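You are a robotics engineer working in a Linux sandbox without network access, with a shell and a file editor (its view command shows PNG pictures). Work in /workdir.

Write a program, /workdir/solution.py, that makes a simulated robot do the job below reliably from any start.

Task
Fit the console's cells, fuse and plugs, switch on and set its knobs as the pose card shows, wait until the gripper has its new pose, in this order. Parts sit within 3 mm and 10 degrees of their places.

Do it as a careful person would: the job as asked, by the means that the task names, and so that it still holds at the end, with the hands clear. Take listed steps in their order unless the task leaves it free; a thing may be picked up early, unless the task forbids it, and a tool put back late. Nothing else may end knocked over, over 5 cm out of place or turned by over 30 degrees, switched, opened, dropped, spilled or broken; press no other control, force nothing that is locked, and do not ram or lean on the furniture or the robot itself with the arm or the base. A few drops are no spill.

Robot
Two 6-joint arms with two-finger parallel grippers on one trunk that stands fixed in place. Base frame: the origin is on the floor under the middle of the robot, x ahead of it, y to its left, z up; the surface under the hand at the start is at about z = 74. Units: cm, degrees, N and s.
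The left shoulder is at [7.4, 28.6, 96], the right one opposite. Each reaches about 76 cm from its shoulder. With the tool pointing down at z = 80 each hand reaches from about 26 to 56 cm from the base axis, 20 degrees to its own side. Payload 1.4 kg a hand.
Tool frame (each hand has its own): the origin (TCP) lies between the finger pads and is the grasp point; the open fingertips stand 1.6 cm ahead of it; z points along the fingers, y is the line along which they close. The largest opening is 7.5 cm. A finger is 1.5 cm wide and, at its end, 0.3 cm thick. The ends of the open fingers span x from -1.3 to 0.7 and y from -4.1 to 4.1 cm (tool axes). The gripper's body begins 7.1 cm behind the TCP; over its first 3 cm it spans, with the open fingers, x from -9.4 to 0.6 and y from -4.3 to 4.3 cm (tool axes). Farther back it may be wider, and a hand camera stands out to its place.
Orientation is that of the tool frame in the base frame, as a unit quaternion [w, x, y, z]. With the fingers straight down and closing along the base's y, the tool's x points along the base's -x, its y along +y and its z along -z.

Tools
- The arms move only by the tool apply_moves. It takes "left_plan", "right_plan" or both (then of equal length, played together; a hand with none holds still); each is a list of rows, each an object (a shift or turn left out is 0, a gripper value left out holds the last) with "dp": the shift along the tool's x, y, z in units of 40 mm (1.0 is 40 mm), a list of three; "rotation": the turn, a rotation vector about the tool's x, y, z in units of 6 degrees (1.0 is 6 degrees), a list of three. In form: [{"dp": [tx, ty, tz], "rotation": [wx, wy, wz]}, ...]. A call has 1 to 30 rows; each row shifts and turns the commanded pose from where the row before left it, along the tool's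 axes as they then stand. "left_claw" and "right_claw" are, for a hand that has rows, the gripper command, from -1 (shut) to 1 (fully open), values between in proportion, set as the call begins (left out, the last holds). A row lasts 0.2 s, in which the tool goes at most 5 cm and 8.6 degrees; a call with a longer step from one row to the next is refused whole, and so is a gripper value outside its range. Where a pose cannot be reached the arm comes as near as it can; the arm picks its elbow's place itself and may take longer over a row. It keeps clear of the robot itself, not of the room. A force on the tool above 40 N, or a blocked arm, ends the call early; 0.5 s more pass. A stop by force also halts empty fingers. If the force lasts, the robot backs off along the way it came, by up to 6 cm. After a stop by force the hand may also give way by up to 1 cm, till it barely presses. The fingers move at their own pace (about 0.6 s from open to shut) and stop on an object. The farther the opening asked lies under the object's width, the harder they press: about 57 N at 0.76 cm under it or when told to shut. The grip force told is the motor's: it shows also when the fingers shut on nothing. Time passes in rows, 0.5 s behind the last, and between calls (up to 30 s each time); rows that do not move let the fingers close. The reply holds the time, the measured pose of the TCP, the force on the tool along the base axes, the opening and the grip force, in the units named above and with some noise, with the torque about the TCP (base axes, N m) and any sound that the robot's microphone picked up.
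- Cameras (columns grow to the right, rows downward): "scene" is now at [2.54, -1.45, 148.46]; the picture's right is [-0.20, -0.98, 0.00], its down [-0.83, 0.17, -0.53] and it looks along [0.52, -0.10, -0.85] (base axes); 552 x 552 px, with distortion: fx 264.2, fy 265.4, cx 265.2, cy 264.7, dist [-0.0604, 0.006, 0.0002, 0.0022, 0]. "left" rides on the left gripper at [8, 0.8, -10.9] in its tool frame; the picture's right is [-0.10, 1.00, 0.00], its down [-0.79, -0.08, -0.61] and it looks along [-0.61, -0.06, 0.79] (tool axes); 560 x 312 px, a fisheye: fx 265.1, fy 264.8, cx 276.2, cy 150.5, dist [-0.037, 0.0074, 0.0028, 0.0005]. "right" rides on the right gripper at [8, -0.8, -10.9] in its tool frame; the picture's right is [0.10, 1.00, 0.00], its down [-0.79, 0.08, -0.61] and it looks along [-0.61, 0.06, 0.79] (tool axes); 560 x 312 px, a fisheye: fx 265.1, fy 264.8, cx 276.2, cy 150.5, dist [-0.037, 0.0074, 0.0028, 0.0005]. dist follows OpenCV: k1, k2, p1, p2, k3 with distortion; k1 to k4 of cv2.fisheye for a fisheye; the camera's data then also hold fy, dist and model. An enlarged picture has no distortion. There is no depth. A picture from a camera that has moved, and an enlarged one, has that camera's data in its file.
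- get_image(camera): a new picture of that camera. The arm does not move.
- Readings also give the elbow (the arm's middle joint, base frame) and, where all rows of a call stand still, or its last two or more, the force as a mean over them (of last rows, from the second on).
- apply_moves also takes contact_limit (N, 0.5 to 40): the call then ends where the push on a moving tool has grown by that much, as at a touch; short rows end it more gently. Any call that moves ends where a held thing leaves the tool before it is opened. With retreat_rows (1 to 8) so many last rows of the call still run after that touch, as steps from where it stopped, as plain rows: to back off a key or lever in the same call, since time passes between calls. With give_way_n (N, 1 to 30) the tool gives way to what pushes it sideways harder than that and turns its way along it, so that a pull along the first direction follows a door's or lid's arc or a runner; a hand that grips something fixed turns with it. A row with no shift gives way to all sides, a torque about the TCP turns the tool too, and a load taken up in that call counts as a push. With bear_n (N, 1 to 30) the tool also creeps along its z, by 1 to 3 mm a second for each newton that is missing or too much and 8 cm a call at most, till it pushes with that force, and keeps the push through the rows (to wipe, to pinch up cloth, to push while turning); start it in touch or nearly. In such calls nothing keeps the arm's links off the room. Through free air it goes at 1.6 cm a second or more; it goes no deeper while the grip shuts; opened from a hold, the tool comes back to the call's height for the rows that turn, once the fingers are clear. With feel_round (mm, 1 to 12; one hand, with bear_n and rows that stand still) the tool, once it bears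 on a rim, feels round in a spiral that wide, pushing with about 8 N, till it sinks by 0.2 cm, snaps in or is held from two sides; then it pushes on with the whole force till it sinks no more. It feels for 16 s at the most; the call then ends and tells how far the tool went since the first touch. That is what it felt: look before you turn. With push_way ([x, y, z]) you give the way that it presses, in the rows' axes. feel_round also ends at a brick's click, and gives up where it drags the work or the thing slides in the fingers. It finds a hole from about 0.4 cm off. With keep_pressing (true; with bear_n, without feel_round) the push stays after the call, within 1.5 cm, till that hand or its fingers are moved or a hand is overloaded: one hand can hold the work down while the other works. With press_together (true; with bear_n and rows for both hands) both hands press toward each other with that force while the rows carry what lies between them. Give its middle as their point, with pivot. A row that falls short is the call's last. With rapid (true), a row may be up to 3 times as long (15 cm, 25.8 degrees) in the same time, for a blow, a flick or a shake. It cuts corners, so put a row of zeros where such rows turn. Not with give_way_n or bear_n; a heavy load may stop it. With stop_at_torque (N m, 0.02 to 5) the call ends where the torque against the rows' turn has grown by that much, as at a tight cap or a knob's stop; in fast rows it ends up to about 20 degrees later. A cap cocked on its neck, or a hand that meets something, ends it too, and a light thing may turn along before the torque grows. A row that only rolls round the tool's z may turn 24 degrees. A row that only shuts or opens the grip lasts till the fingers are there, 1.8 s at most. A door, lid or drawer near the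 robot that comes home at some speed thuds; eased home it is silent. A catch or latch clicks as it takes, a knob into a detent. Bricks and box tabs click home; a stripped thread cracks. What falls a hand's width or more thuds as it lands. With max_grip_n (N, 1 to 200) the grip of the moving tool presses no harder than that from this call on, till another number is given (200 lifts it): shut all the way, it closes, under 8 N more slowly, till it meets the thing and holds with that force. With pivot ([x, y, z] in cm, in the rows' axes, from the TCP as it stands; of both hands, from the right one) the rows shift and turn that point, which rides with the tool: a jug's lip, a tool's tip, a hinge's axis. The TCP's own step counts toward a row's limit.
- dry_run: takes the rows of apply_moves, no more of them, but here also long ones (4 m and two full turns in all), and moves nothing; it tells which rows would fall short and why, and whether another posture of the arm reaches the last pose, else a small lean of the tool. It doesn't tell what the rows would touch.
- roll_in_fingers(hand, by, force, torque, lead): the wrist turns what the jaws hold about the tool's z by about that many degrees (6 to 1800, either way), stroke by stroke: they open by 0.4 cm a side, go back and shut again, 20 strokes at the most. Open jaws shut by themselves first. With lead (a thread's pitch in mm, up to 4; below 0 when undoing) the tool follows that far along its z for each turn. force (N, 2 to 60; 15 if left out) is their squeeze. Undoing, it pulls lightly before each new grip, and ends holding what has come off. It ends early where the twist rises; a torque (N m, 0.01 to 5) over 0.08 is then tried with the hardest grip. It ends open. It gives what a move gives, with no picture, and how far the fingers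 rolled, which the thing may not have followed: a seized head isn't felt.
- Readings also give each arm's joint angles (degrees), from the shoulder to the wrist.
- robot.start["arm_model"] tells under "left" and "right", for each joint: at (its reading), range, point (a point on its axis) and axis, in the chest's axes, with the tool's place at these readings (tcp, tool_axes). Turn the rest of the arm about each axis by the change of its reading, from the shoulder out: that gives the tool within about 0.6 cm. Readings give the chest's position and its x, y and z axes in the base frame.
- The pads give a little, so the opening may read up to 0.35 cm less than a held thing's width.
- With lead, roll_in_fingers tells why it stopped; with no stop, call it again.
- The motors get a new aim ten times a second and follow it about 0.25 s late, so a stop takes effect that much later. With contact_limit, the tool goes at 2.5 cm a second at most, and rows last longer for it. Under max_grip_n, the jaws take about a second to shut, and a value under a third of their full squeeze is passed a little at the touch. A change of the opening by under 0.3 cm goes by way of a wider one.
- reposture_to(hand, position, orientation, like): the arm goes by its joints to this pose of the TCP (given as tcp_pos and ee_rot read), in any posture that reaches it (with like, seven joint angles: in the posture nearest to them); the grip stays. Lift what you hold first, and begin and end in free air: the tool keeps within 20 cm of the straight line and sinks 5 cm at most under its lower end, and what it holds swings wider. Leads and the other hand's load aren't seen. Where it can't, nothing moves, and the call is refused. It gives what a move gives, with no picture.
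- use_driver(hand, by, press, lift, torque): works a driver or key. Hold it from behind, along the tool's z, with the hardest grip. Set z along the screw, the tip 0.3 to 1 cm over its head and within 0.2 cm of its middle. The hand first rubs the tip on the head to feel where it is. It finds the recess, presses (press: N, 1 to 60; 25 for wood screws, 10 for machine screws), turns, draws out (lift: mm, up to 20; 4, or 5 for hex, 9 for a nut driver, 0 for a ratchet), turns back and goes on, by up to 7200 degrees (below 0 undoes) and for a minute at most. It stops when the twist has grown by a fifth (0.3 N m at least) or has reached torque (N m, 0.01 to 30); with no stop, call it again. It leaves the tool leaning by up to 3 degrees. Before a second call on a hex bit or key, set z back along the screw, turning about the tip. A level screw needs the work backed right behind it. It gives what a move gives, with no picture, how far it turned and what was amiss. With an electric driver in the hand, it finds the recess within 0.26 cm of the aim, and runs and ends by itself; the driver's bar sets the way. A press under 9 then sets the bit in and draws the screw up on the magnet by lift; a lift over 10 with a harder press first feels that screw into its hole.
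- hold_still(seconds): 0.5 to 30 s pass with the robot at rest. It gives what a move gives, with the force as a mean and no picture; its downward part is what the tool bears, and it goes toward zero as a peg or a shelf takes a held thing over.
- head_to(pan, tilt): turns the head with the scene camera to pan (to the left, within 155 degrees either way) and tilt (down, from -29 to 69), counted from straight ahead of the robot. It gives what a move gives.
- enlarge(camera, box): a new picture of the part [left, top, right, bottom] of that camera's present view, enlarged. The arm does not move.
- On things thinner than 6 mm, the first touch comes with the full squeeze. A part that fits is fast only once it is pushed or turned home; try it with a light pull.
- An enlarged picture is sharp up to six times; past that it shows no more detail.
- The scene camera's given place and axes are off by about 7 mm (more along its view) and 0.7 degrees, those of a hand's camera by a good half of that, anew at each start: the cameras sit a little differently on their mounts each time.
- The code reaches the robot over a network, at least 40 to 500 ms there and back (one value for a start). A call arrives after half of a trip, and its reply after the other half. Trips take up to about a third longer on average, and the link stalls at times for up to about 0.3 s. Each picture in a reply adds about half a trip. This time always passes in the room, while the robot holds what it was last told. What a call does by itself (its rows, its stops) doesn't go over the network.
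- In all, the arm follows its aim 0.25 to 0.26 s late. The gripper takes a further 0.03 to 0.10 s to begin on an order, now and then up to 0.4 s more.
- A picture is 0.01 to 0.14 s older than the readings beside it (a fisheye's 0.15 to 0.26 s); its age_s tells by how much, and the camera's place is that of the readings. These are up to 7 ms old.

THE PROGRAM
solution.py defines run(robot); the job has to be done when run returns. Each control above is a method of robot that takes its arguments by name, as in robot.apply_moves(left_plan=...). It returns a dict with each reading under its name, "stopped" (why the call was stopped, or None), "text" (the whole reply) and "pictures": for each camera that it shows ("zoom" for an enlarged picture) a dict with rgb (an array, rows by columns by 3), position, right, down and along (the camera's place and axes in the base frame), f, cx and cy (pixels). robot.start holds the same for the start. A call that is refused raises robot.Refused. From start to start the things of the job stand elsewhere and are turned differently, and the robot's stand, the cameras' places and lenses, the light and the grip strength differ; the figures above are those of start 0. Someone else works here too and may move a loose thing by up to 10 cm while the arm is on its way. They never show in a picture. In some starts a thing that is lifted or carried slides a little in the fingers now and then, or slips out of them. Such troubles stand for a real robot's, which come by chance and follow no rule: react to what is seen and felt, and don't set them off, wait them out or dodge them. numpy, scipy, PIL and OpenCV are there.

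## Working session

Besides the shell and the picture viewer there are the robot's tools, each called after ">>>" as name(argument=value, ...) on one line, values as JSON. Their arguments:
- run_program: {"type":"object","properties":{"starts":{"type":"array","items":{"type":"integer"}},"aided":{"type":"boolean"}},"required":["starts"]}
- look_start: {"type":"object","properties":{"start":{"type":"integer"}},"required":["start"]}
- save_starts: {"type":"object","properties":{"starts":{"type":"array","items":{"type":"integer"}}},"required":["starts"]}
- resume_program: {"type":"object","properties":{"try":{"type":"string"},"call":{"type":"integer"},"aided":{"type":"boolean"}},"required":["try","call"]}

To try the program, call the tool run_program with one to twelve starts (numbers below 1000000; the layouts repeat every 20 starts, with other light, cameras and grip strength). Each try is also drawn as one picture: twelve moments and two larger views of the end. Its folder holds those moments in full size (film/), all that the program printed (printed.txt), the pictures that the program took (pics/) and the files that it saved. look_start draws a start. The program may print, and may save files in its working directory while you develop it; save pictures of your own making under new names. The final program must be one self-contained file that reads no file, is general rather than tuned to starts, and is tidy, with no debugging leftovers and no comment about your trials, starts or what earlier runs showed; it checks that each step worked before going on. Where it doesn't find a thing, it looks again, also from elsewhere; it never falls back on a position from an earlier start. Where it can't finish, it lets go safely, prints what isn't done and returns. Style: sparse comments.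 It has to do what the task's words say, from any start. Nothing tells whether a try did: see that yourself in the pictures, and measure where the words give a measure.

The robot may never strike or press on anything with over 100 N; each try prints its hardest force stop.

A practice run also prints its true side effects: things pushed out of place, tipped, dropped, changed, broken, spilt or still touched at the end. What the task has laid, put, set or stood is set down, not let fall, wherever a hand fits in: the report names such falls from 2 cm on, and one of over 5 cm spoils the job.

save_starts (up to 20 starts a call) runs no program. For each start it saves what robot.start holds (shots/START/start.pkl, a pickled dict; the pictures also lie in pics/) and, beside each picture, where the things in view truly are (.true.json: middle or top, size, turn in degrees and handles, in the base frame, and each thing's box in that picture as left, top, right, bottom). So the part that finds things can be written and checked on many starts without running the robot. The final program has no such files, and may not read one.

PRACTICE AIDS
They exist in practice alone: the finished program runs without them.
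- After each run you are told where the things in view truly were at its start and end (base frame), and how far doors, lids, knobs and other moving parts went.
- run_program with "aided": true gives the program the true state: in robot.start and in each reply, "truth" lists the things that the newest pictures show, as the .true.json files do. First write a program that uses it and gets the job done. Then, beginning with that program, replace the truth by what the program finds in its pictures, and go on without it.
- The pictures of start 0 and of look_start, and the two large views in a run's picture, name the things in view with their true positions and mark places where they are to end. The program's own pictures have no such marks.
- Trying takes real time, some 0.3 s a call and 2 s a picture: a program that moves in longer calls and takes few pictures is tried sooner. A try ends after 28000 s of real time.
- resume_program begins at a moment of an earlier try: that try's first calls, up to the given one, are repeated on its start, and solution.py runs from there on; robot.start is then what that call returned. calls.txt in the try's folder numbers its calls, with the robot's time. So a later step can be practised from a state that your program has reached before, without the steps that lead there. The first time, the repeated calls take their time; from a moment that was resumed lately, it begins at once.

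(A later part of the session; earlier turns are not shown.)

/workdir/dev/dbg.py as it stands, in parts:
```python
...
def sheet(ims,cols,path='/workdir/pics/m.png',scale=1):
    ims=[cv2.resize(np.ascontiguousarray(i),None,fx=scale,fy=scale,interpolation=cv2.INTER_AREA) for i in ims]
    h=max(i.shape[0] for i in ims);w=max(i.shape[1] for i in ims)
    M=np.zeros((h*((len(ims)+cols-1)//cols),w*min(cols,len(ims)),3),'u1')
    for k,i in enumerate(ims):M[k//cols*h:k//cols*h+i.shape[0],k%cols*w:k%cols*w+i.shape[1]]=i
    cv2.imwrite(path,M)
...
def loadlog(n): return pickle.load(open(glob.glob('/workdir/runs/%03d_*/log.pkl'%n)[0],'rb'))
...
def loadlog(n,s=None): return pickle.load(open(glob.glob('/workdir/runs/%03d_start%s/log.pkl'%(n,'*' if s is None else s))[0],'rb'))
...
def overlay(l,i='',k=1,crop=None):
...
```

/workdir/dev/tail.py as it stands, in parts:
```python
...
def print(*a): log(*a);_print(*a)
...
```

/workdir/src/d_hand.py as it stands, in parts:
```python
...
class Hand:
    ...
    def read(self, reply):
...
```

```bash
cd /workdir; cat src/c_parts.py; cat dev/dbg.py
```

```text
# ---------------------------------------------------------------- loose parts

# How a part may lie otherwise than thought: on the table, and between the fingers.
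STANDING = np.diag([.4, .4, .003, 2e-4, 2e-4, .2]) ** 2
SLIDING = np.diag([.003, .003, .3, 2e-4, 2e-4, 2e-4]) ** 2


def tint(colour):
    """A measure of how much pixels are of one colour, also under a sheen."""
    hue, strict, full = dict(green=(108, .7, .2), blue=(218, .7, .2)).get(colour, (HUE[colour] + 3, 1.5, .33))
    phase = np.radians(hue - np.array([0, 120, 240]))

    def member(rgb):
        logs = np.log(rgb + .03) / 1.5 ** .5
        return ramp(logs @ np.cos(phase) - strict * np.abs(logs @ np.sin(phase)), .03, full)
    return member


def rounded(centre, size, r):
    return np.concatenate([block(centre, np.array(size) - 2 * r * np.array(cut))
                           for cut in ((0, 1, 1), (1, 0, 1), (1, 1, 0), (.42, .42, .42))])


def crosses(eye, points, corners):
    """Which lines from eye to points pass through the upright box round corners."""
    ends = (np.array([corners.min(0) - .1, corners.max(0) + .1])[:, None] - eye) / (points - eye + 1e-9)
    return np.maximum(ends.min(0).max(1), 0) < np.minimum(ends.max(0).min(1), 1)


class Part:
    """A loose part at the pose T.

    On its stand it is at the height rest. Over its seat it meets the rim at the height entry, and is in line below sunk.
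    """

    def __init__(self, name, colour, T):
        self.name, self.T, self.member = name, T, tint(colour)

    def recheck(self, view, T, cov, tolerance, others=()):
        """The pose T in the camera's frame, or one near it that fits clearly better; and the share of edges that fit."""
        def matches(T):
            points, normals, seen, tried = self.edges(view, T, tolerance + 1, others)
            return (np.abs(((seen - view.project(T, points)) * normals).sum(1)) < tolerance).sum(), max(tried, 1)

        other = self.fit(view, T, cov, .8, others).T
        (old, tried), (new, retried) = matches(T), matches(other)
        log('    recheck', self.name, old, tried, new, retried, gap(np.eye(4), inv(T) @ other) * (1, 1, 1, 57, 57, 57))  # DBG
        return (other, new / retried) if new > 1.2 * old + 5 and new > .55 * retried else (T, old / tried)

    def fills(self, view, seat):
        """Whether a view shows its colour all over the place that it would take in a seat."""
        inside = view.cover(view.T @ seat, [self.coloured], 0) > view.hidden
        return (self.member(view.rgb[inside]) > .5).sum() > .75 * inside.sum()

    def fit(self, view, T, cov, reach=.5, others=()):
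        """Its outline in a view, near the pose T in the camera's frame."""
        first = max(4, int(reach * view.f / T[2, 3]))
        return Fit(view, lambda *args: self.edges(*args, others), T, np.eye(4), cov, (first, first // 2, 3, 2))

    def edges(self, view, T, reach, others=()):
        found = []
        for points, normals, member, keep in self.lines(view, T):
            for other in others:
                if other is not self and norm(other.T[:3, 3] - self.T[:3, 3]) < 10:
                    between = inv(other.T) @ self.T
                    keep = keep & ~crosses((between @ inv(T))[:3, 3], apply(between, points), other.shape)
            found.append(locate(view, T, reach, points, normals, member, keep))
        return joined(found)

    def lines(self, view, T):
        return [(*contour(view, T, self.shape), self.member, True)]


class Cell(Part):
    """Origin in its middle, x toward its orange end."""
    thickness, rest, entry, sunk = 1.4, -2.3, 1.15, .8
    flat, band = MAT_Z + .7, .85
    shape, coloured = rod(-2.49, 2.36, .695), rod(band, 2.36, .695)
    solids = [shape]

    def __init__(self, T):
        super().__init__('cell', 'orange', T)

    def grips(self, lean):
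        return [grip_pose((0, 0, -.35), azimuth, lean) for azimuth in (180, 0) if lean < 25]

    def lines(self, view, T):
        """The outline of the wrapper and the rims of its orange band; the end faces are mirrors."""
        points, normals = contour(view, T, self.shape)
        x, eye = points[:, 0], inv(T)[:3, 3]
        lines = [(points, normals, self.member, (x > self.band + .1) & (x < 2.3)), (points, normals, darkness, x < self.band - .1)]
        a = np.arctan2(eye[2], eye[1]) + np.linspace(-.9, .9, 20)
        for end, way in ((self.band, -1), (2.36, 1)):
            rim = np.c_[end + 0 * a, .695 * np.cos(a), .695 * np.sin(a)]
            at = view.project(T, rim)
            across = np.gradient(at, axis=0)[:, ::-1] * (1, -1)
            across *= np.sign(((view.project(T, rim + (way * .1, 0, 0)) - at) * across).sum(1))[:, None]
            lines.append((rim, across / (norm(across, axis=1, keepdims=True) + 1e-9), self.member, True))
        return lines


class Plug(Part):
    """Origin at the tip of its nose, z up its body, y toward its lead."""
    thickness, rest, entry, sunk = 1.2, -3.3, .8, .68
    shape = coloured = rounded((0, 0, 1.785), (1.585, 1.19, 2.01), .09)
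    solids = [shape, block((0, 0, .4), (1.2, .7, .8)), block((0, 1.1, 2), (.6, 1, .6))]

    def __init__(self, colour, T):
        super().__init__(colour + ' plug', colour, T)

    def grips(self, lean):
        """The fingertips end just above the boot of the lead."""
        return [grip_pose((0, 0, 1.99), azimuth, lean) @ shift(x=-.1, z=-.44) for azimuth in (180, 0)]


class Fuse(Part):
    """Origin at the tips of its blades, x along it."""
    thickness, rest, entry, sunk = 1.9, -3.35, .6, .65
    shape = coloured = rounded((0, 0, 1.225), (1.9, .46, 1.34), .05)
    solids = [shape, block((0, 0, .3), (1.4, .1, .6))]

    def __init__(self, T):
        super().__init__('fuse', 'amber', T)

    def grips(self, lean):
        return [grip_pose((0, 0, 1.2), azimuth, lean) @ shift(x=-.1) for azimuth in (90, 270)]


class TableMap:
    """The table round the console from above, at one height."""
    STEP, HALF = .2, (36, 24)

    def __init__(self, view, z):
        rgb, seen = view.from_above(view.T @ shift(z=z), self.HALF, self.STEP)
        self.z, self.layers = z, {c: m * seen for c, m in classes(rgb).items()}

    def place(self, pixel, angle=0):
        return shift(*(np.array(pixel) * self.STEP - self.HALF), self.z) @ turn('z', angle)

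    def blobs(self, colour, least, most):
        """The middles of patches of a colour whose area lies between least and most (cm2)."""
        mask = cv2.morphologyEx((self.layers[colour] > .5).astype('u1'), cv2.MORPH_OPEN, np.ones((3, 3), 'u1'))
        _, _, stats, middles = cv2.connectedComponentsWithStats(mask)
        return [self.place(m) for m, area in zip(middles[1:], stats[1:, 4] * self.STEP ** 2) if least < area < most]

    def cells(self):
        """Poses at which an orange end and a dark body lie in a row, best first."""
        size, best, angles = 41, 0, 0
        for angle in range(0, 360, 10):
            def patch(x0, x1, width):
                image = np.zeros((size, size), 'f4')
                fill(image, apply(turn('z', angle), block(((x0 + x1) / 2, 0, 0), (x1 - x0, width, 0)))[:, :2] / self.STEP + size // 2, 1)
                return image

            def share(layer, kernel):
                return cv2.filter2D(layer.astype('f4'), -1, kernel / kernel.sum())

            orange, dark = self.layers['orange'], self.layers['dark']
            around = share(np.maximum(orange, dark), patch(-3.3, 3.3, 2.8) - patch(-2.8, 2.8, 1.8))
            score = np.minimum(share(orange, patch(1, 2.3, 1)), share(dark, patch(-2.3, .6, 1)) + .2) - around / 2
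            angles, best = np.where(score > best, angle, angles), np.maximum(score, best)
        found = []
        while best.max() > .7:
            pixel = cv2.minMaxLoc(best)[3]
            found.append(self.place(pixel, angles[pixel[::-1]]))
            cv2.circle(best, pixel, 10, 0, -1)
        return found


def on_console(T, margin=1):
    return (np.abs(T[:2, 3]) < np.add(PLATE, margin)).all()


def find_parts(view):
    """The loose parts that a view of the table shows beside the console, each with how well its outline fits."""
    guesses = [Cell(T) for T in TableMap(view, Cell.rest).cells()]
    table = TableMap(view, Plug.rest + 1.8)
    guesses += [Plug(c, T @ shift(z=-1.8)) for c in COLOURS for T in table.blobs(c, 1.5, 6)]
    guesses += [Fuse(T @ shift(z=-1.2)) for T in TableMap(view, Fuse.rest + 1.2).blobs('amber', .8, 3.5)]
    found = []
    for part in guesses:
        if on_console(part.T) or any(isinstance(p, Cell) and norm(gap(p.T, part.T)[:2]) < 2.6 for p, _ in found):
            continue
        tries = [shift(y=y) for y in (0, -.3, .3)] if isinstance(part, Cell) else [turn('z', a) for a in (0, -45, 45, 90)]
        fit = max((part.fit(view, view.T @ part.T @ T, STANDING) for T in tries), key=lambda f: f.share)
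        part.T = inv(view.T) @ fit.T
        if not isinstance(part, Cell) and part.T[0, 0] < 0:
            part.T = part.T @ turn('z', 180)
        if fit.share > .55:
            found.append((part, fit.share))
    return found


# ---------------------------------------------------------------- dials

def pointer(view, colour, place):
    """The dial value that a disc's pointer shows, or None. place() takes points of the unit disc to pixels."""
    def sample(points):
        pixels = place(np.dstack([points.real, points.imag]))
        return view.sample(pixels), view.shows(pixels)

    def contrast(rgb):
        return (ground - rgb).sum(2) if colour == 'yellow' else rgb.min(2) - ground.min()

    rgb, seen = sample(np.outer(np.exp(1j * np.radians(np.arange(360))), np.linspace(.35, .8, 10)))
    if seen.mean() < .6 or np.median(tint(colour)(rgb[seen])) < .5:
        return None
    ground = np.median(rgb[seen], 0)
    odd = gaussian_filter1d(np.median(contrast(rgb) * seen, 1), 4, mode='wrap')
    angle = odd.argmax()
    if odd[angle] < max(.06, 2 * odd[np.abs(wrap(np.arange(360) - angle)) > 35].max()):
        return None
    along, across = np.linspace(.2, .72, 14), np.linspace(-.25, .25, 41)
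    rgb, seen = sample((along[:, None] + 1j * across) * np.exp(1j * np.radians(angle)))
    bar = contrast(rgb)
    bar = np.maximum(bar - .5 * bar.max(1, keepdims=True), 1e-9)
    angle += np.degrees(np.arctan(np.polyfit(along, bar @ across / bar.sum(1), 1)[0]))
    return (wrap(90 - angle) + DIAL_ZERO - 90) / DIAL_STEP if seen.all() else None


def dial(view, colour):
    top = view.T @ shift(*KNOBS[colour], KNOB_TOP)
    return pointer(view, colour, lambda p: view.project(top, KNOB_RADIUS * np.dstack([p, 0 * p[..., 0]])))


def disc_rows(view, least):
    """Rows of four like discs in the knobs' colours, the largest first. Each disc is its middle and its spread."""
    layers, discs = classes(view.rgb), {}
    for colour in COLOURS:
        discs[colour] = []
        for border in cv2.findContours((layers[colour] > .5).astype('u1'), cv2.RETR_EXTERNAL, cv2.CHAIN_APPROX_NONE)[0]:
            m = cv2.moments(cv2.convexHull(border))
            if m['m00'] > least and cv2.contourArea(border) > .6 * m['m00']:
                discs[colour].append((np.array([m['m10'], m['m01']]) / m['m00'],
                                      np.array([[m['mu20'], m['mu11']], [m['mu11'], m['mu02']]]) / m['m00']))
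    rows = []
    for row in product(*discs.values()):
        steps = np.diff([middle for middle, _ in row], axis=0)
        sizes = [np.linalg.det(s) ** .25 * 4 for _, s in row]
        pitch = norm(steps.mean(0))
        if np.abs(steps - steps.mean(0)).max() < .2 * pitch and .3 * pitch < min(sizes) and max(sizes) < 1.5 * min(sizes):
            rows.append((pitch, row))
    return [row for _, row in sorted(rows, key=lambda r: -r[0])]


def read_discs(view, row):
    """The values of a row of printed dials; each is made round again, with the row as its level."""
    level, values = row[-1][0] - row[0][0], {}
    for colour, (middle, scatter) in zip(COLOURS, row):
        shape = 2 * np.linalg.cholesky(scatter)
        x, y = np.linalg.solve(shape, level)
        axes = shape @ np.array([[x, y], [y, -x]]) / np.hypot(x, y)
        values[colour] = pointer(view, colour, lambda p: p @ axes.T + middle)
    return values


import sys,glob,json,pickle,time
sys.path.insert(0,'/workdir/dev')
exec(''.join(open(f).read() for f in sorted(glob.glob('/workdir/src/[a-y]_*.py'))))
np.set_printoptions(precision=2,suppress=True,linewidth=170)
TK=frame(np.c_[np.array([-1,-1,0])/2**.5,np.array([1,-1,0])/2**.5,[0,0,1]],[49.1,-6.0,78.3])
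def loadpic(run,n,kind='zoom'):
    f=glob.glob('/workdir/runs/%03d_*/pics/%03d_%s.png'%(run,n,kind))[0]
    p=json.load(open(f[:-3]+'json'));p['rgb']=cv2.imread(f)[...,::-1].copy();return p
def show(v,k=1,gam=.7):
    im=(255*np.clip(v.rgb*.9,0,1)**gam).astype('u1')[...,::-1]
    return cv2.resize(im,None,fx=k,fy=k,interpolation=cv2.INTER_CUBIC)
def hull(im,v,T,S,k=1,col=(255,255,0)):
    for P in S:
        if apply(T,P)[:,2].min()>1: cv2.polylines(im,[cv2.convexHull(np.round(((v.project(T,P)+.5)*k-.5)*8).astype('i4'))],True,col,1,cv2.LINE_AA,3)
def dots(im,v,T,find,k=1,reach=2):
    P,n,x,_=find(v,T,reach);r=((x-v.project(T,P))*n).sum(1)
    for p,e in zip(x,r): cv2.circle(im,tuple(int(a) for a in np.round((p+.5)*k-.5)),1,(0,255,0) if abs(e)<.8 else (255,0,255),-1)
def label(im,s): im=np.ascontiguousarray(im);cv2.putText(im,str(s),(3,14),0,.5,(255,0,255));return im
def sheet(ims,cols,path='/workdir/pics/m.png',scale=1):
    ims=[cv2.resize(np.ascontiguousarray(i),None,fx=scale,fy=scale,interpolation=cv2.INTER_AREA) for i in ims]
    h=max(i.shape[0] for i in ims);w=max(i.shape[1] for i in ims)
    M=np.zeros((h*((len(ims)+cols-1)//cols),w*min(cols,len(ims)),3),'u1')
    for k,i in enumerate(ims):M[k//cols*h:k//cols*h+i.shape[0],k%cols*w:k%cols*w+i.shape[1]]=i
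    cv2.imwrite(path,M)
def log(*a): print(*a)
def keep(*a): pass
def loadlog(n): return pickle.load(open(glob.glob('/workdir/runs/%03d_*/log.pkl'%n)[0],'rb'))
def mk(l):
    v=View(l['pic']);v.T=l['T']
    if l['side']: v.hidden=v.cover(l['mount'],[(FINGER+(0,l['width']/2,0))*(1,s,1) for s in(1,-1)]+[PALM],4)
    if v.T is not None: v.balance()
    return v
def loadlog(n,s=None): return pickle.load(open(glob.glob('/workdir/runs/%03d_start%s/log.pkl'%(n,'*' if s is None else s))[0],'rb'))
def mkpart(name,T=np.eye(4)): return Cell(T) if name=='cell' else Fuse(T) if name=='fuse' else Plug(name.split()[0],T)
def overlay(l,i='',k=1,crop=None):
    v=mk(l);im=show(v,k)
    if v.T is not None:
        hull(im,v,v.T,[s for _,s in SOLIDS]+[block((0,0,0),(29,14.4,0))],k,(255,255,0))
        for n,T in l['loose'] or []: hull(im,v,v.T@T,mkpart(n).solids,k,(0,255,0))
    if l['part']: hull(im,v,l['mount']@l['held'],mkpart(l['part']).solids,k,(255,0,255))
    if crop: im=im[crop[1]*k:crop[3]*k,crop[0]*k:crop[2]*k]
    return label(im,'%s %s %s'%(i,l['tag'],l['n']))
```

```bash
cd /workdir; ls runs/020_start29; wc runs/020_start29/log.txt; cat runs/020_start29/printed.txt | head -40; grep -n "==\|held off\|Trying\|go failed" runs/020_start29/log.txt | head -100
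```

```text
calls.txt
film
film.png
log.pkl
log.txt
pics
printed.txt
solution.py
  1538  20670 110629 runs/020_start29/log.txt
Trying again: the cell is not where it was
Trying again: the cell does not go to its place
Trying again: the cell does not go to its place
Trying again: the cell does not go to its place
Trying again: the cell does not go to its place
Trying again: the cell does not go to its place
Trying again: the cell was not gripped
Trying again: the cell does not go to its place
Stopped: the cell was not gripped. Not done: cell 4, fuse, red plug, yellow plug, green plug, blue plug, switch, knobs, waiting for the new pose.
15:== take cell right lean 6
17:Trying again: the cell is not where it was
27:== take cell right lean 6
45:held off [ 0.01 -0.02 -0.02 -0.   -0.17  0.17] width 1.28
70:== take cell right lean 6
85:held off [ 0.08 -0.01 -0.01  0.19  0.41  0.2 ] width 1.28
271:Trying again: the cell does not go to its place
299:== take cell right lean 6
311:held off [ 0.08 -0.05  0.1   0.29 -0.31  0.01] width 1.28
335:== take cell right lean 0
347:held off [ 0.01  0.    0.02 -0.71  1.22  0.21] width 1.28
512:Trying again: the cell does not go to its place
558:== take cell right lean 0
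570:held off [ 0.21 -0.01 -0.05  0.    0.38  0.04] width 1.28
596:== take cell right lean 0
608:held off [-0.04 -0.02  0.12 -1.09 -0.16  0.48] width 1.28
627:== take cell right lean 0
641:held off [-0.07 -0.05 -0.08  0.03  0.13 -0.26] width 1.28
803:Trying again: the cell does not go to its place
833:== take cell right lean 0
846:held off [-0.02 -0.   -0.04 -0.02  0.13 -0.08] width 1.28
1010:Trying again: the cell does not go to its place
1064:== take cell right lean 0
1077:held off [-0.04 -0.    0.   -0.07 -0.09 -0.1 ] width 1.28
1243:Trying again: the cell does not go to its place
1277:== take cell right lean 0
1290:Trying again: the cell was not gripped
1297:== take cell right lean 0
1313:held off [ 0.03  0.01  0.14 -0.44  1.02 -0.14] width 1.28
1482:Trying again: the cell does not go to its place
1512:== take cell right lean 0
```

```bash
cd /workdir; sed -n 1,135p runs/020_start29/log.txt | cut -c1-200
```

```text
   >> call 4 get_image  ['taken']
card {'red': np.float64(6.0012393713427), 'yellow': np.float64(4.9839008835180225), 'green': np.float64(8.005313475501994), 'blue': np.float64(7.010580206900969)}
   >> call 7 get_image  ['taken']
red plug [ 5.18 10.81 -3.3 ] 1.4 1.0
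yellow plug [13.57 10.81 -3.3 ] 2.1 1.0
green plug [ 0.98 10.81 -3.3 ] 1.1 1.0
blue plug [ 9.38 10.81 -3.3 ] 0.1 1.0
fuse [-19.53  -3.98  -3.35] -0.1 1.0
cell [21.5   7.57 -2.3 ] -0.2 0.92
cell [21.49 -1.43 -2.3 ] -0.1 0.89
cell [21.44  3.06 -2.3 ] -180.0 0.88
cell [21.5  -5.93 -2.3 ] -0.0 0.88
calibrate [ 0.11  0.19 -0.49] [ 0.13 -0.05 -0.18] 0.9932432432432432
calibrate [-0.16  0.05 -0.15] [-0.2  -0.01  0.11] 0.9716312056737588
== take cell right lean 6
    recheck cell 3 136 10 136 [-0.    0.02 -0.   -0.    0.    5.08]
Trying again: the cell is not where it was
red plug [ 5.18 10.81 -3.3 ] 1.4 1.0
yellow plug [13.56 10.81 -3.3 ] 2.3 1.0
green plug [ 0.98 10.81 -3.3 ] 1.3 1.0
blue plug [ 9.38 10.81 -3.3 ] 0.1 1.0
fuse [-19.54  -3.98  -3.35] -0.2 1.0
cell [21.5   7.57 -2.3 ] -0.3 0.92
cell [21.44  3.06 -2.3 ] -179.9 0.89
cell [21.49 -1.44 -2.3 ] 0.1 0.87
cell [24.73 -5.94 -2.7 ] -7.1 0.76
== take cell right lean 6
    recheck cell 117 136 105 136 [ 0.01 -0.02  0.   -0.    0.    0.53]
  guide [-0.06 -0.09 -2.49] [-0.    0.04  0.24] 1
    nudge [ 0.21  2.25  1.07 -3.36  0.    0.  ] err [-0.13  0.33 -0.01 -0.05  0.01 -0.03] F [ 1.76 -0.93  1.3 ]
    recheck cell 115 136 108 135 [ 0.01  0.01  0.   -0.   -0.   -0.39]
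  guide [-0.17  0.02 -0.76] [0.23 0.3  0.05] 1
    nudge [ 0.11  0.    1.22 -2.42  0.    0.  ] err [ 0.01  0.16 -0.18  0.17 -0.03 -0.  ] F [-0.35  0.92 -0.1 ]
    recheck cell 105 133 104 133 [ 0.01  0.04  0.    0.    0.   -1.14]
  guide [ 0.04 -0.05 -0.41] [-0.17 -0.8   0.08] 1
    nudge [ 0.06  1.22 -0.56  0.14  0.    0.  ] err [ 0.16  0.22  0.15 -0.03  0.04 -0.03] F [ 1.48 -0.51  0.4 ]
    recheck cell 104 134 99 133 [ 0.02  0.03  0.    0.    0.   -1.11]
  guide [-0.16  0.15  0.11] [ 0.17  0.35 -0.19] 1
    nudge [-0.14 -0.   -0.39  0.2   0.    0.  ] err [-0.23 -0.12 -0.41  0.17 -0.03  0.01] F [-0.64 -0.49  0.  ]
    recheck cell 107 133 105 133 [ 0.01 -0.02  0.   -0.    0.    0.38]
  guide [ 0.28 -0.05 -0.15] [-0.03 -0.04 -0.17] 1
    nudge [-0.13 -0.    0.42 -0.11  0.    0.  ] err [ 0.1   0.11 -0.11 -0.08  0.01  0.07] F [-1.2   0.22 -0.1 ]
    recheck cell 102 133 101 134 [ 0.02 -0.04  0.    0.    0.    0.69]
  guide [0.05 0.03 0.01] [ 0.    0.17 -0.15] 0.75
held off [ 0.01 -0.02 -0.02 -0.   -0.17  0.17] width 1.28
    recheck cell 114 133 111 133 [ 0.   -0.   -0.03 -0.    0.   -0.  ]
    recheck cell 123 133 120 133 [ 0.    0.   -0.03 -0.    0.    0.  ]
  guide [-0.06 -0.26 -1.53] [0.12 0.11 0.03] 1
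    nudge [ 0.31 -0.    1.81 -1.84  0.    0.  ] err [-0.17 -0.   -0.67  0.7  -0.11 -0.11] F [-0.91  0.93  0.  ]
    recheck cell 117 133 116 133 [ 0.    0.   -0.03 -0.    0.    0.  ]
  guide [-0.03 -0.14 -1.  ] [ 0.17  0.12 -0.16] 1
    nudge [ 0.17  0.    1.09 -1.14  0.    0.  ] err [-0.11  0.19 -1.06  0.79  0.    0.06] F [0.43 0.42 0.5 ]
    odd [ 0.11  0.    1.06 -0.79  0.    0.  ]
    recheck cell 117 133 115 133 [ 0.    0.   -0.03 -0.    0.    0.  ]
  guide [ 0.08 -0.14 -0.84] [ 0.1  -0.07 -0.21] 1
    nudge [ 0.12  0.    1.48 -1.33  0.    0.  ] err [-0.06 -0.1  -0.63  0.36 -0.   -0.04] F [-0.71  0.15 -0.1 ]
    recheck cell 113 133 110 133 [ 0.    0.   -0.03 -0.    0.    0.  ]
  guide [ 0.13 -0.12 -0.55] [ 0.02 -0.26 -0.27] 1
    nudge [ 0.07 -0.    0.83 -0.55  0.    0.  ] err [-0.02 -0.16  0.3  -0.19  0.01  0.04] F [-1.61  1.64  0.  ]
    recheck cell 111 133 110 133 [ 0.    0.   -0.03 -0.    0.    0.  ]
  guide [-0.02  0.   -0.18] [ 0.11 -0.02 -0.31] 1
    nudge [ 0.    0.    1.01 -1.18  0.    0.  ] err [ 0.05  0.18 -0.45  0.32  0.12  0.05] F [ 0.71 -0.15  1.1 ]
  down [ 0.02 -0.01 -1.43  0.05 -0.12 -0.32] [ 0.71 -0.15  1.1 ]
    nudge [ 0.    0.    1.02 -1.11  0.    0.  ] err [ 0.01  0.13  0.58 -0.74 -0.    0.01] F [-3.6   1.09  1.6 ]
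  down [-0.01  0.01 -0.6   0.02 -0.28 -0.33] [-3.6   1.09  1.6 ]
  press 6 [-0.01  0.02 -0.42 -0.01 -0.32 -0.37] [0.   0.24 8.02]
   >> call 68 apply_moves  ['heard: snap']
  press 12 [-0.01  0.01 -0.03 -0.07 -0.37 -0.4 ] [-0.79  1.05 13.01]
    odd [ 0.   -0.88  0.    0.    0.    0.  ]
== take cell right lean 6
    recheck cell 58 136 103 136 [-0.04 -0.05 -0.    0.   -0.    3.54]
  guide [-0.14  0.01 -2.33] [0.24 0.18 3.29] 1
    nudge [ 0.58  2.56  0.96 -3.66  0.   -2.72] err [ 0.28  0.48  0.05  0.13  0.12 -0.1 ] F [-0.85  0.43  1.  ]
    recheck cell 98 135 96 135 [ 0.   -0.   -0.   -0.   -0.   -0.16]
  guide [-0.2   0.03 -0.72] [ 0.25  0.8  -0.03] 1
    nudge [ 0.09  0.    1.23 -2.59  0.    0.  ] err [ 0.02 -0.1   0.04  0.14 -0.09 -0.01] F [ 1.06 -0.08  0.3 ]
    recheck cell 98 133 97 133 [ 0.   -0.01 -0.   -0.   -0.   -0.05]
  guide [-0.06  0.03 -0.36] [ 0.06 -0.43 -0.2 ] 1
    nudge [ 0.   -0.    1.05 -1.99  0.    0.  ] err [-0.03  0.02  0.17  0.06 -0.04 -0.02] F [-0.63  0.5  -0.4 ]
    recheck cell 96 134 97 134 [-0.   -0.01 -0.   -0.   -0.    0.13]
  guide [-0.18  0.07 -0.01] [-0.07 -1.15 -0.2 ] 1
    nudge [ 0.    1.22 -1.66  1.56  0.    0.  ] err [-0.14 -0.04  0.17 -0.33  0.01 -0.01] F [ 1.06 -0.36  0.  ]
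    recheck cell 97 133 97 133 [ 0.   -0.01 -0.   -0.   -0.    0.01]
  guide [0.04 0.01 0.05] [ 0.24 -0.35 -0.22] 1
held off [ 0.08 -0.01 -0.01  0.19  0.41  0.2 ] width 1.28
    recheck cell 121 133 118 133 [-0.   0.   0.2 -0.  -0.   0. ]
    recheck cell 113 133 114 133 [-0.    0.    0.21 -0.   -0.    0.  ]
  guide [ 0.04  0.13 -1.67] [-0.24 -0.01 -0.24] 1
    nudge [-0.17  0.    1.99 -2.28  0.    0.  ] err [ 0.05  0.09 -0.5   0.47 -0.11 -0.11] F [-0.49  0.5   0.  ]
    recheck cell 107 133 106 133 [-0.    0.    0.21 -0.   -0.    0.  ]
  guide [ 0.07  0.1  -0.92] [-0.29 -0.27 -0.23] 1
    nudge [-0.14 -0.    0.98 -1.08  0.    0.  ] err [ 0.1  -0.   -0.02  0.13  0.12  0.1 ] F [ 1.13 -0.01 -0.8 ]
    recheck cell 108 133 108 133 [-0.    0.    0.21 -0.   -0.    0.  ]
  guide [-0.04  0.07 -0.51] [-0.31 -0.23 -0.1 ] 1
    nudge [-0.07  0.    0.69 -0.95  0.    0.  ] err [ 0.05 -0.02 -0.59  0.53 -0.1  -0.05] F [-0.78  0.22  1.3 ]
    recheck cell 102 133 99 133 [-0.    0.    0.21 -0.   -0.    0.  ]
  guide [ 0.12  0.01 -0.48] [-0.4  -0.63 -0.13] 1
    nudge [-0.07 -0.    0.65 -0.51  0.    0.  ] err [ 0.06 -0.18  0.47 -0.3   0.11 -0.01] F [-0.99 -0.13 -0.2 ]
    recheck cell 103 133 105 133 [-0.    0.    0.21 -0.   -0.    0.  ]
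  guide [-0.08  0.06 -0.13] [-0.38 -0.4  -0.1 ] 1
    nudge [ 0.   0.   1.  -1.4  0.   0. ] err [ 0.01  0.01  0.46 -0.43 -0.1   0.03] F [-2.47  0.8  -0.7 ]
  down [-0.09  0.06 -1.12 -0.42 -0.7  -0.1 ] [-2.47  0.8  -0.7 ]
    nudge [ 0.    1.59 -1.85  1.07  0.    0.  ] err [-0.   -0.25  0.32 -0.42  0.09 -0.02] F [ 4.8  -1.17  0.1 ]
  down [ 0.12 -0.03 -0.75 -0.31 -0.33 -0.09] [ 4.8  -1.17  0.1 ]
  press 6 [ 0.15 -0.02 -0.65 -0.33 -0.35 -0.09] [-0.54  0.63  6.64]
  press 12 [ 0.12 -0.04 -0.57 -0.33 -0.4  -0.08] [ 0.94 -0.13 10.84]
  press 18 [-0.15  0.04 -0.15 -0.18  0.18 -0.11] [ 0.71 -0.54 16.73]
    recheck cell 109 133 101 133 [0.   0.   0.12 0.   0.   0.  ]
  guide [ 0.24  0.05 -1.95] [-0.21 -0.62 -0.19] 1
    nudge [-0.16 -0.    2.42 -2.26  0.    0.  ] err [-0.01  0.    0.21 -0.15 -0.14 -0.06] F [ 0.42 -0.85 -0.2 ]
    recheck cell 106 133 99 133 [ 0.    0.    0.13 -0.    0.    0.  ]
  guide [-0.03  0.11 -0.81] [-0.12 -0.43 -0.18] 1
    nudge [-0.12 -0.    1.37 -1.74  0.    0.  ] err [-0.1  -0.13  0.08 -0.14 -0.1  -0.05] F [-1.97  0.72 -0.3 ]
    recheck cell 105 133 98 133 [ 0.   -0.    0.13  0.    0.    0.  ]
  guide [ 0.02 -0.09 -0.22] [-0.29 -0.99  0.04] 1
    nudge [ 0.09  1.45 -1.57  1.15  0.    0.  ] err [ 0.23  0.14 -0.69  0.43  0.09  0.04] F [ 3.32 -0.66 -0.7 ]
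  down [ 0.11 -0.12 -1.64 -0.02 -0.17  0.03] [ 3.32 -0.66 -0.7 ]
    nudge [ 0.09 -0.    1.05 -0.94  0.    0.  ] err [ 0.06 -0.16  0.23 -0.41  0.02  0.05] F [-1.27  0.43 -0.3 ]
  down [ 0.08 -0.01 -1.18 -0.06 -0.29 -0.08] [-1.27  0.43 -0.3 ]
    nudge [ 0.    0.    1.04 -1.06  0.    0.  ] err [-0.03 -0.05 -0.15  0.33 -0.01 -0.03] F [-1.41  1.    0.5 ]
  down [-0.04  0.04 -0.84 -0.01 -0.22 -0.07] [-1.41  1.    0.5 ]
  press 6 [-0.15  0.07 -0.34  0.   -0.2  -0.06] [0.97 0.41 3.37]
  press 12 [-0.16  0.04 -0.18 -0.04 -0.17 -0.07] [ 0.6  -0.46 12.09]
  press 18 [-0.16  0.05 -0.15 -0.12 -0.18 -0.06] [-0.57 -0.17 18.51]
    recheck cell 110 133 101 133 [ 0.    0.    0.13 -0.    0.    0.  ]
  guide [ 0.09 -0.03 -1.97] [-0.18 -0.53 -0.03] 1
    nudge [ 0.   -0.    2.43 -2.53  0.    0.  ] err [ 0.12  0.   -0.44  0.42  0.13  0.01] F [-2.4   0.58  0.8 ]
    recheck cell 105 133 100 133 [-0.    0.    0.13 -0.    0.    0.  ]
  guide [-0.06  0.02 -0.92] [-0.18 -0.52 -0.03] 1
    nudge [ 0.   -0.    0.96 -1.24  0.    0.  ] err [-0.1  -0.2   0.58 -0.45 -0.1   0.02] F [-1.19  1.07  0.1 ]
    recheck cell 105 133 100 133 [-0.    0.    0.13 -0.    0.    0.  ]
  guide [-0.   -0.01 -0.53] [-0.24 -0.86 -0.02] 1
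    nudge [ 0.    1.35 -1.69  1.23  0.    0.  ] err [-0.05 -0.73  0.57 -0.27 -0.03 -0.07] F [ 2.89 -0.66 -0.6 ]
    recheck cell 105 133 101 133 [0.   0.   0.13 0.   0.   0.  ]
  guide [ 0.03 -0.01 -0.57] [-0.13 -0.54 -0.04] 1
```

View /workdir/runs/020_start29/film.png

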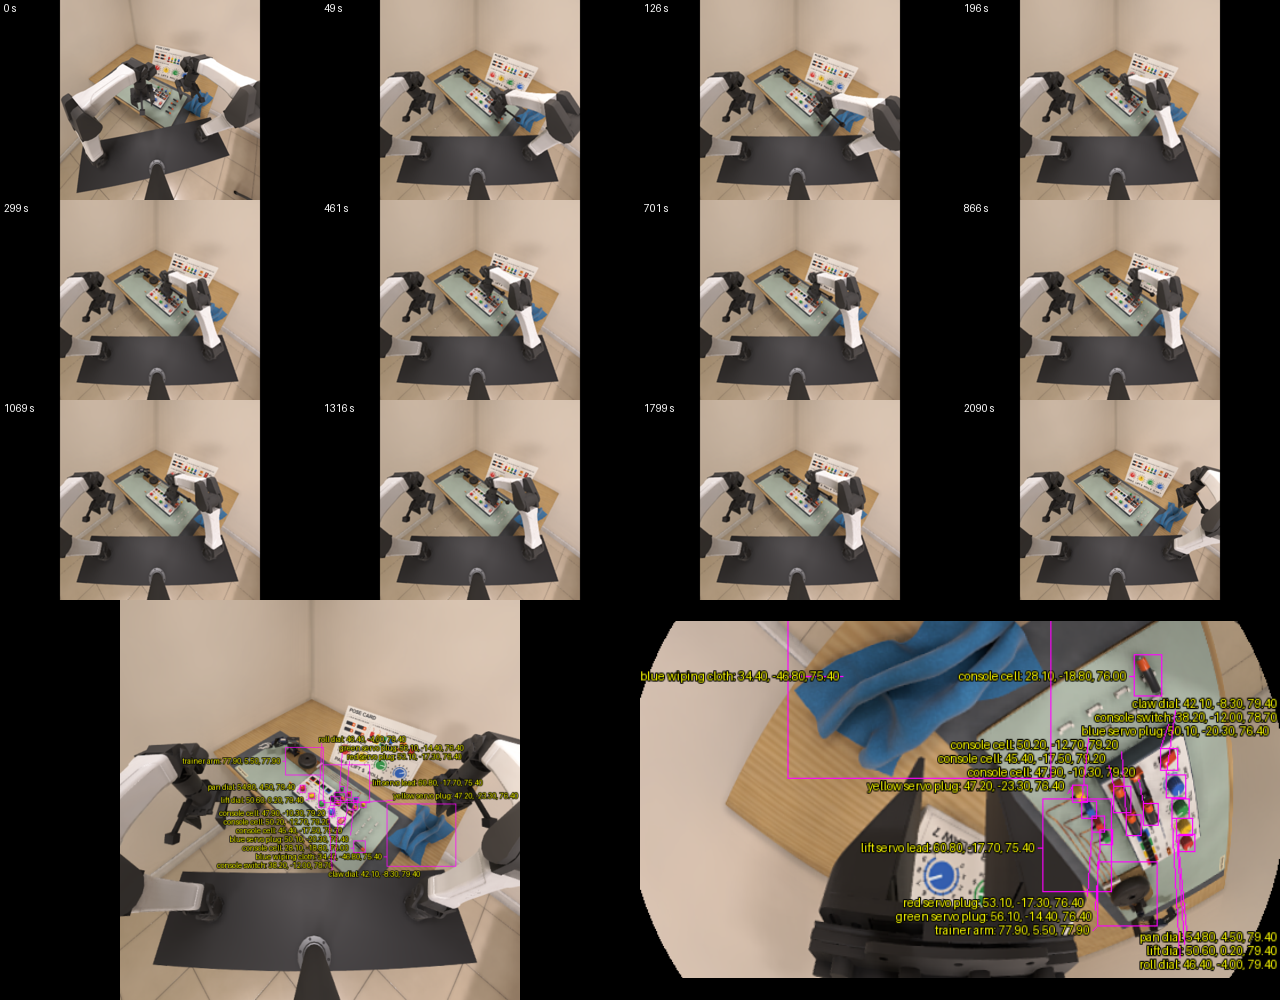

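```bash
cd /workdir; cat > /tmp/a.py <<'E'
exec(open('/workdir/dev/dbg.py').read())
L=loadlog(20,29)
print(len(L))
for i,l in enumerate(L[:60]): print(i,l['side'],l['tag'],l['n'],l['part'],l['pic']['rgb'].shape)
E
python3 /tmp/a.py
```

```text
753
0 None  5 None (552, 552, 3)
1 None  9 None (552, 552, 3)
2 left  11 None (560, 560, 3)
3 left  13 None (560, 560, 3)
4 right  18 None (560, 560, 3)
5 right  20 None (560, 560, 3)
6 right take 24 None (560, 560, 3)
7 right take 26 None (560, 560, 3)
8 None take 31 None (552, 552, 3)
9 right take 33 None (560, 560, 3)
10 right take 35 None (560, 560, 3)
11 right take 37 None (560, 560, 3)
12 right take 39 None (560, 560, 3)
13 right take 41 None (560, 560, 3)
14 right take 43 None (560, 560, 3)
15 right take 45 None (560, 560, 3)
16 right grasp 47 None (560, 560, 3)
17 right lifted 49 cell (560, 560, 3)
18 right over 51 cell (560, 560, 3)
19 right over 53 cell (560, 560, 3)
20 right over 55 cell (560, 560, 3)
21 right over 57 cell (560, 560, 3)
22 right over 59 cell (560, 560, 3)
23 right over 61 cell (560, 560, 3)
24 right down 63 cell (560, 560, 3)
25 right down 65 cell (560, 560, 3)
26 right press 67 cell (560, 560, 3)
27 right press 69 cell (560, 560, 3)
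28 right after 74 None (560, 560, 3)
29 right take 76 None (560, 560, 3)
30 right take 78 None (560, 560, 3)
31 right take 80 None (560, 560, 3)
32 right take 82 None (560, 560, 3)
33 right take 84 None (560, 560, 3)
34 right take 86 None (560, 560, 3)
35 right grasp 88 None (560, 560, 3)
36 right lifted 90 cell (560, 560, 3)
37 right over 92 cell (560, 560, 3)
38 right over 94 cell (560, 560, 3)
39 right over 96 cell (560, 560, 3)
40 right over 98 cell (560, 560, 3)
41 right over 100 cell (560, 560, 3)
42 right over 102 cell (560, 560, 3)
43 right down 104 cell (560, 560, 3)
44 right down 106 cell (560, 560, 3)
45 right press 108 cell (560, 560, 3)
46 right press 110 cell (560, 560, 3)
47 right press 112 cell (560, 560, 3)
48 right over 116 cell (560, 560, 3)
49 right over 118 cell (560, 560, 3)
50 right over 120 cell (560, 560, 3)
51 right over 122 cell (560, 560, 3)
52 right down 124 cell (560, 560, 3)
53 right down 126 cell (560, 560, 3)
54 right down 128 cell (560, 560, 3)
55 right press 130 cell (560, 560, 3)
56 right press 132 cell (560, 560, 3)
57 right press 134 cell (560, 560, 3)
58 right over 138 cell (560, 560, 3)
59 right over 140 cell (560, 560, 3)
```

```bash
cd /workdir; cat > /tmp/a.py <<'E'
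exec(open('/workdir/dev/dbg.py').read())
L=loadlog(20,29)
sheet([overlay(L[i],i) for i in (1,6,7,8,29,30)],3)
sheet([overlay(L[i],i) for i in (35,36,17,44,47,27)],3,'/workdir/pics/m2.png')
E
python3 /tmp/a.py
```

```text
(no output)
```

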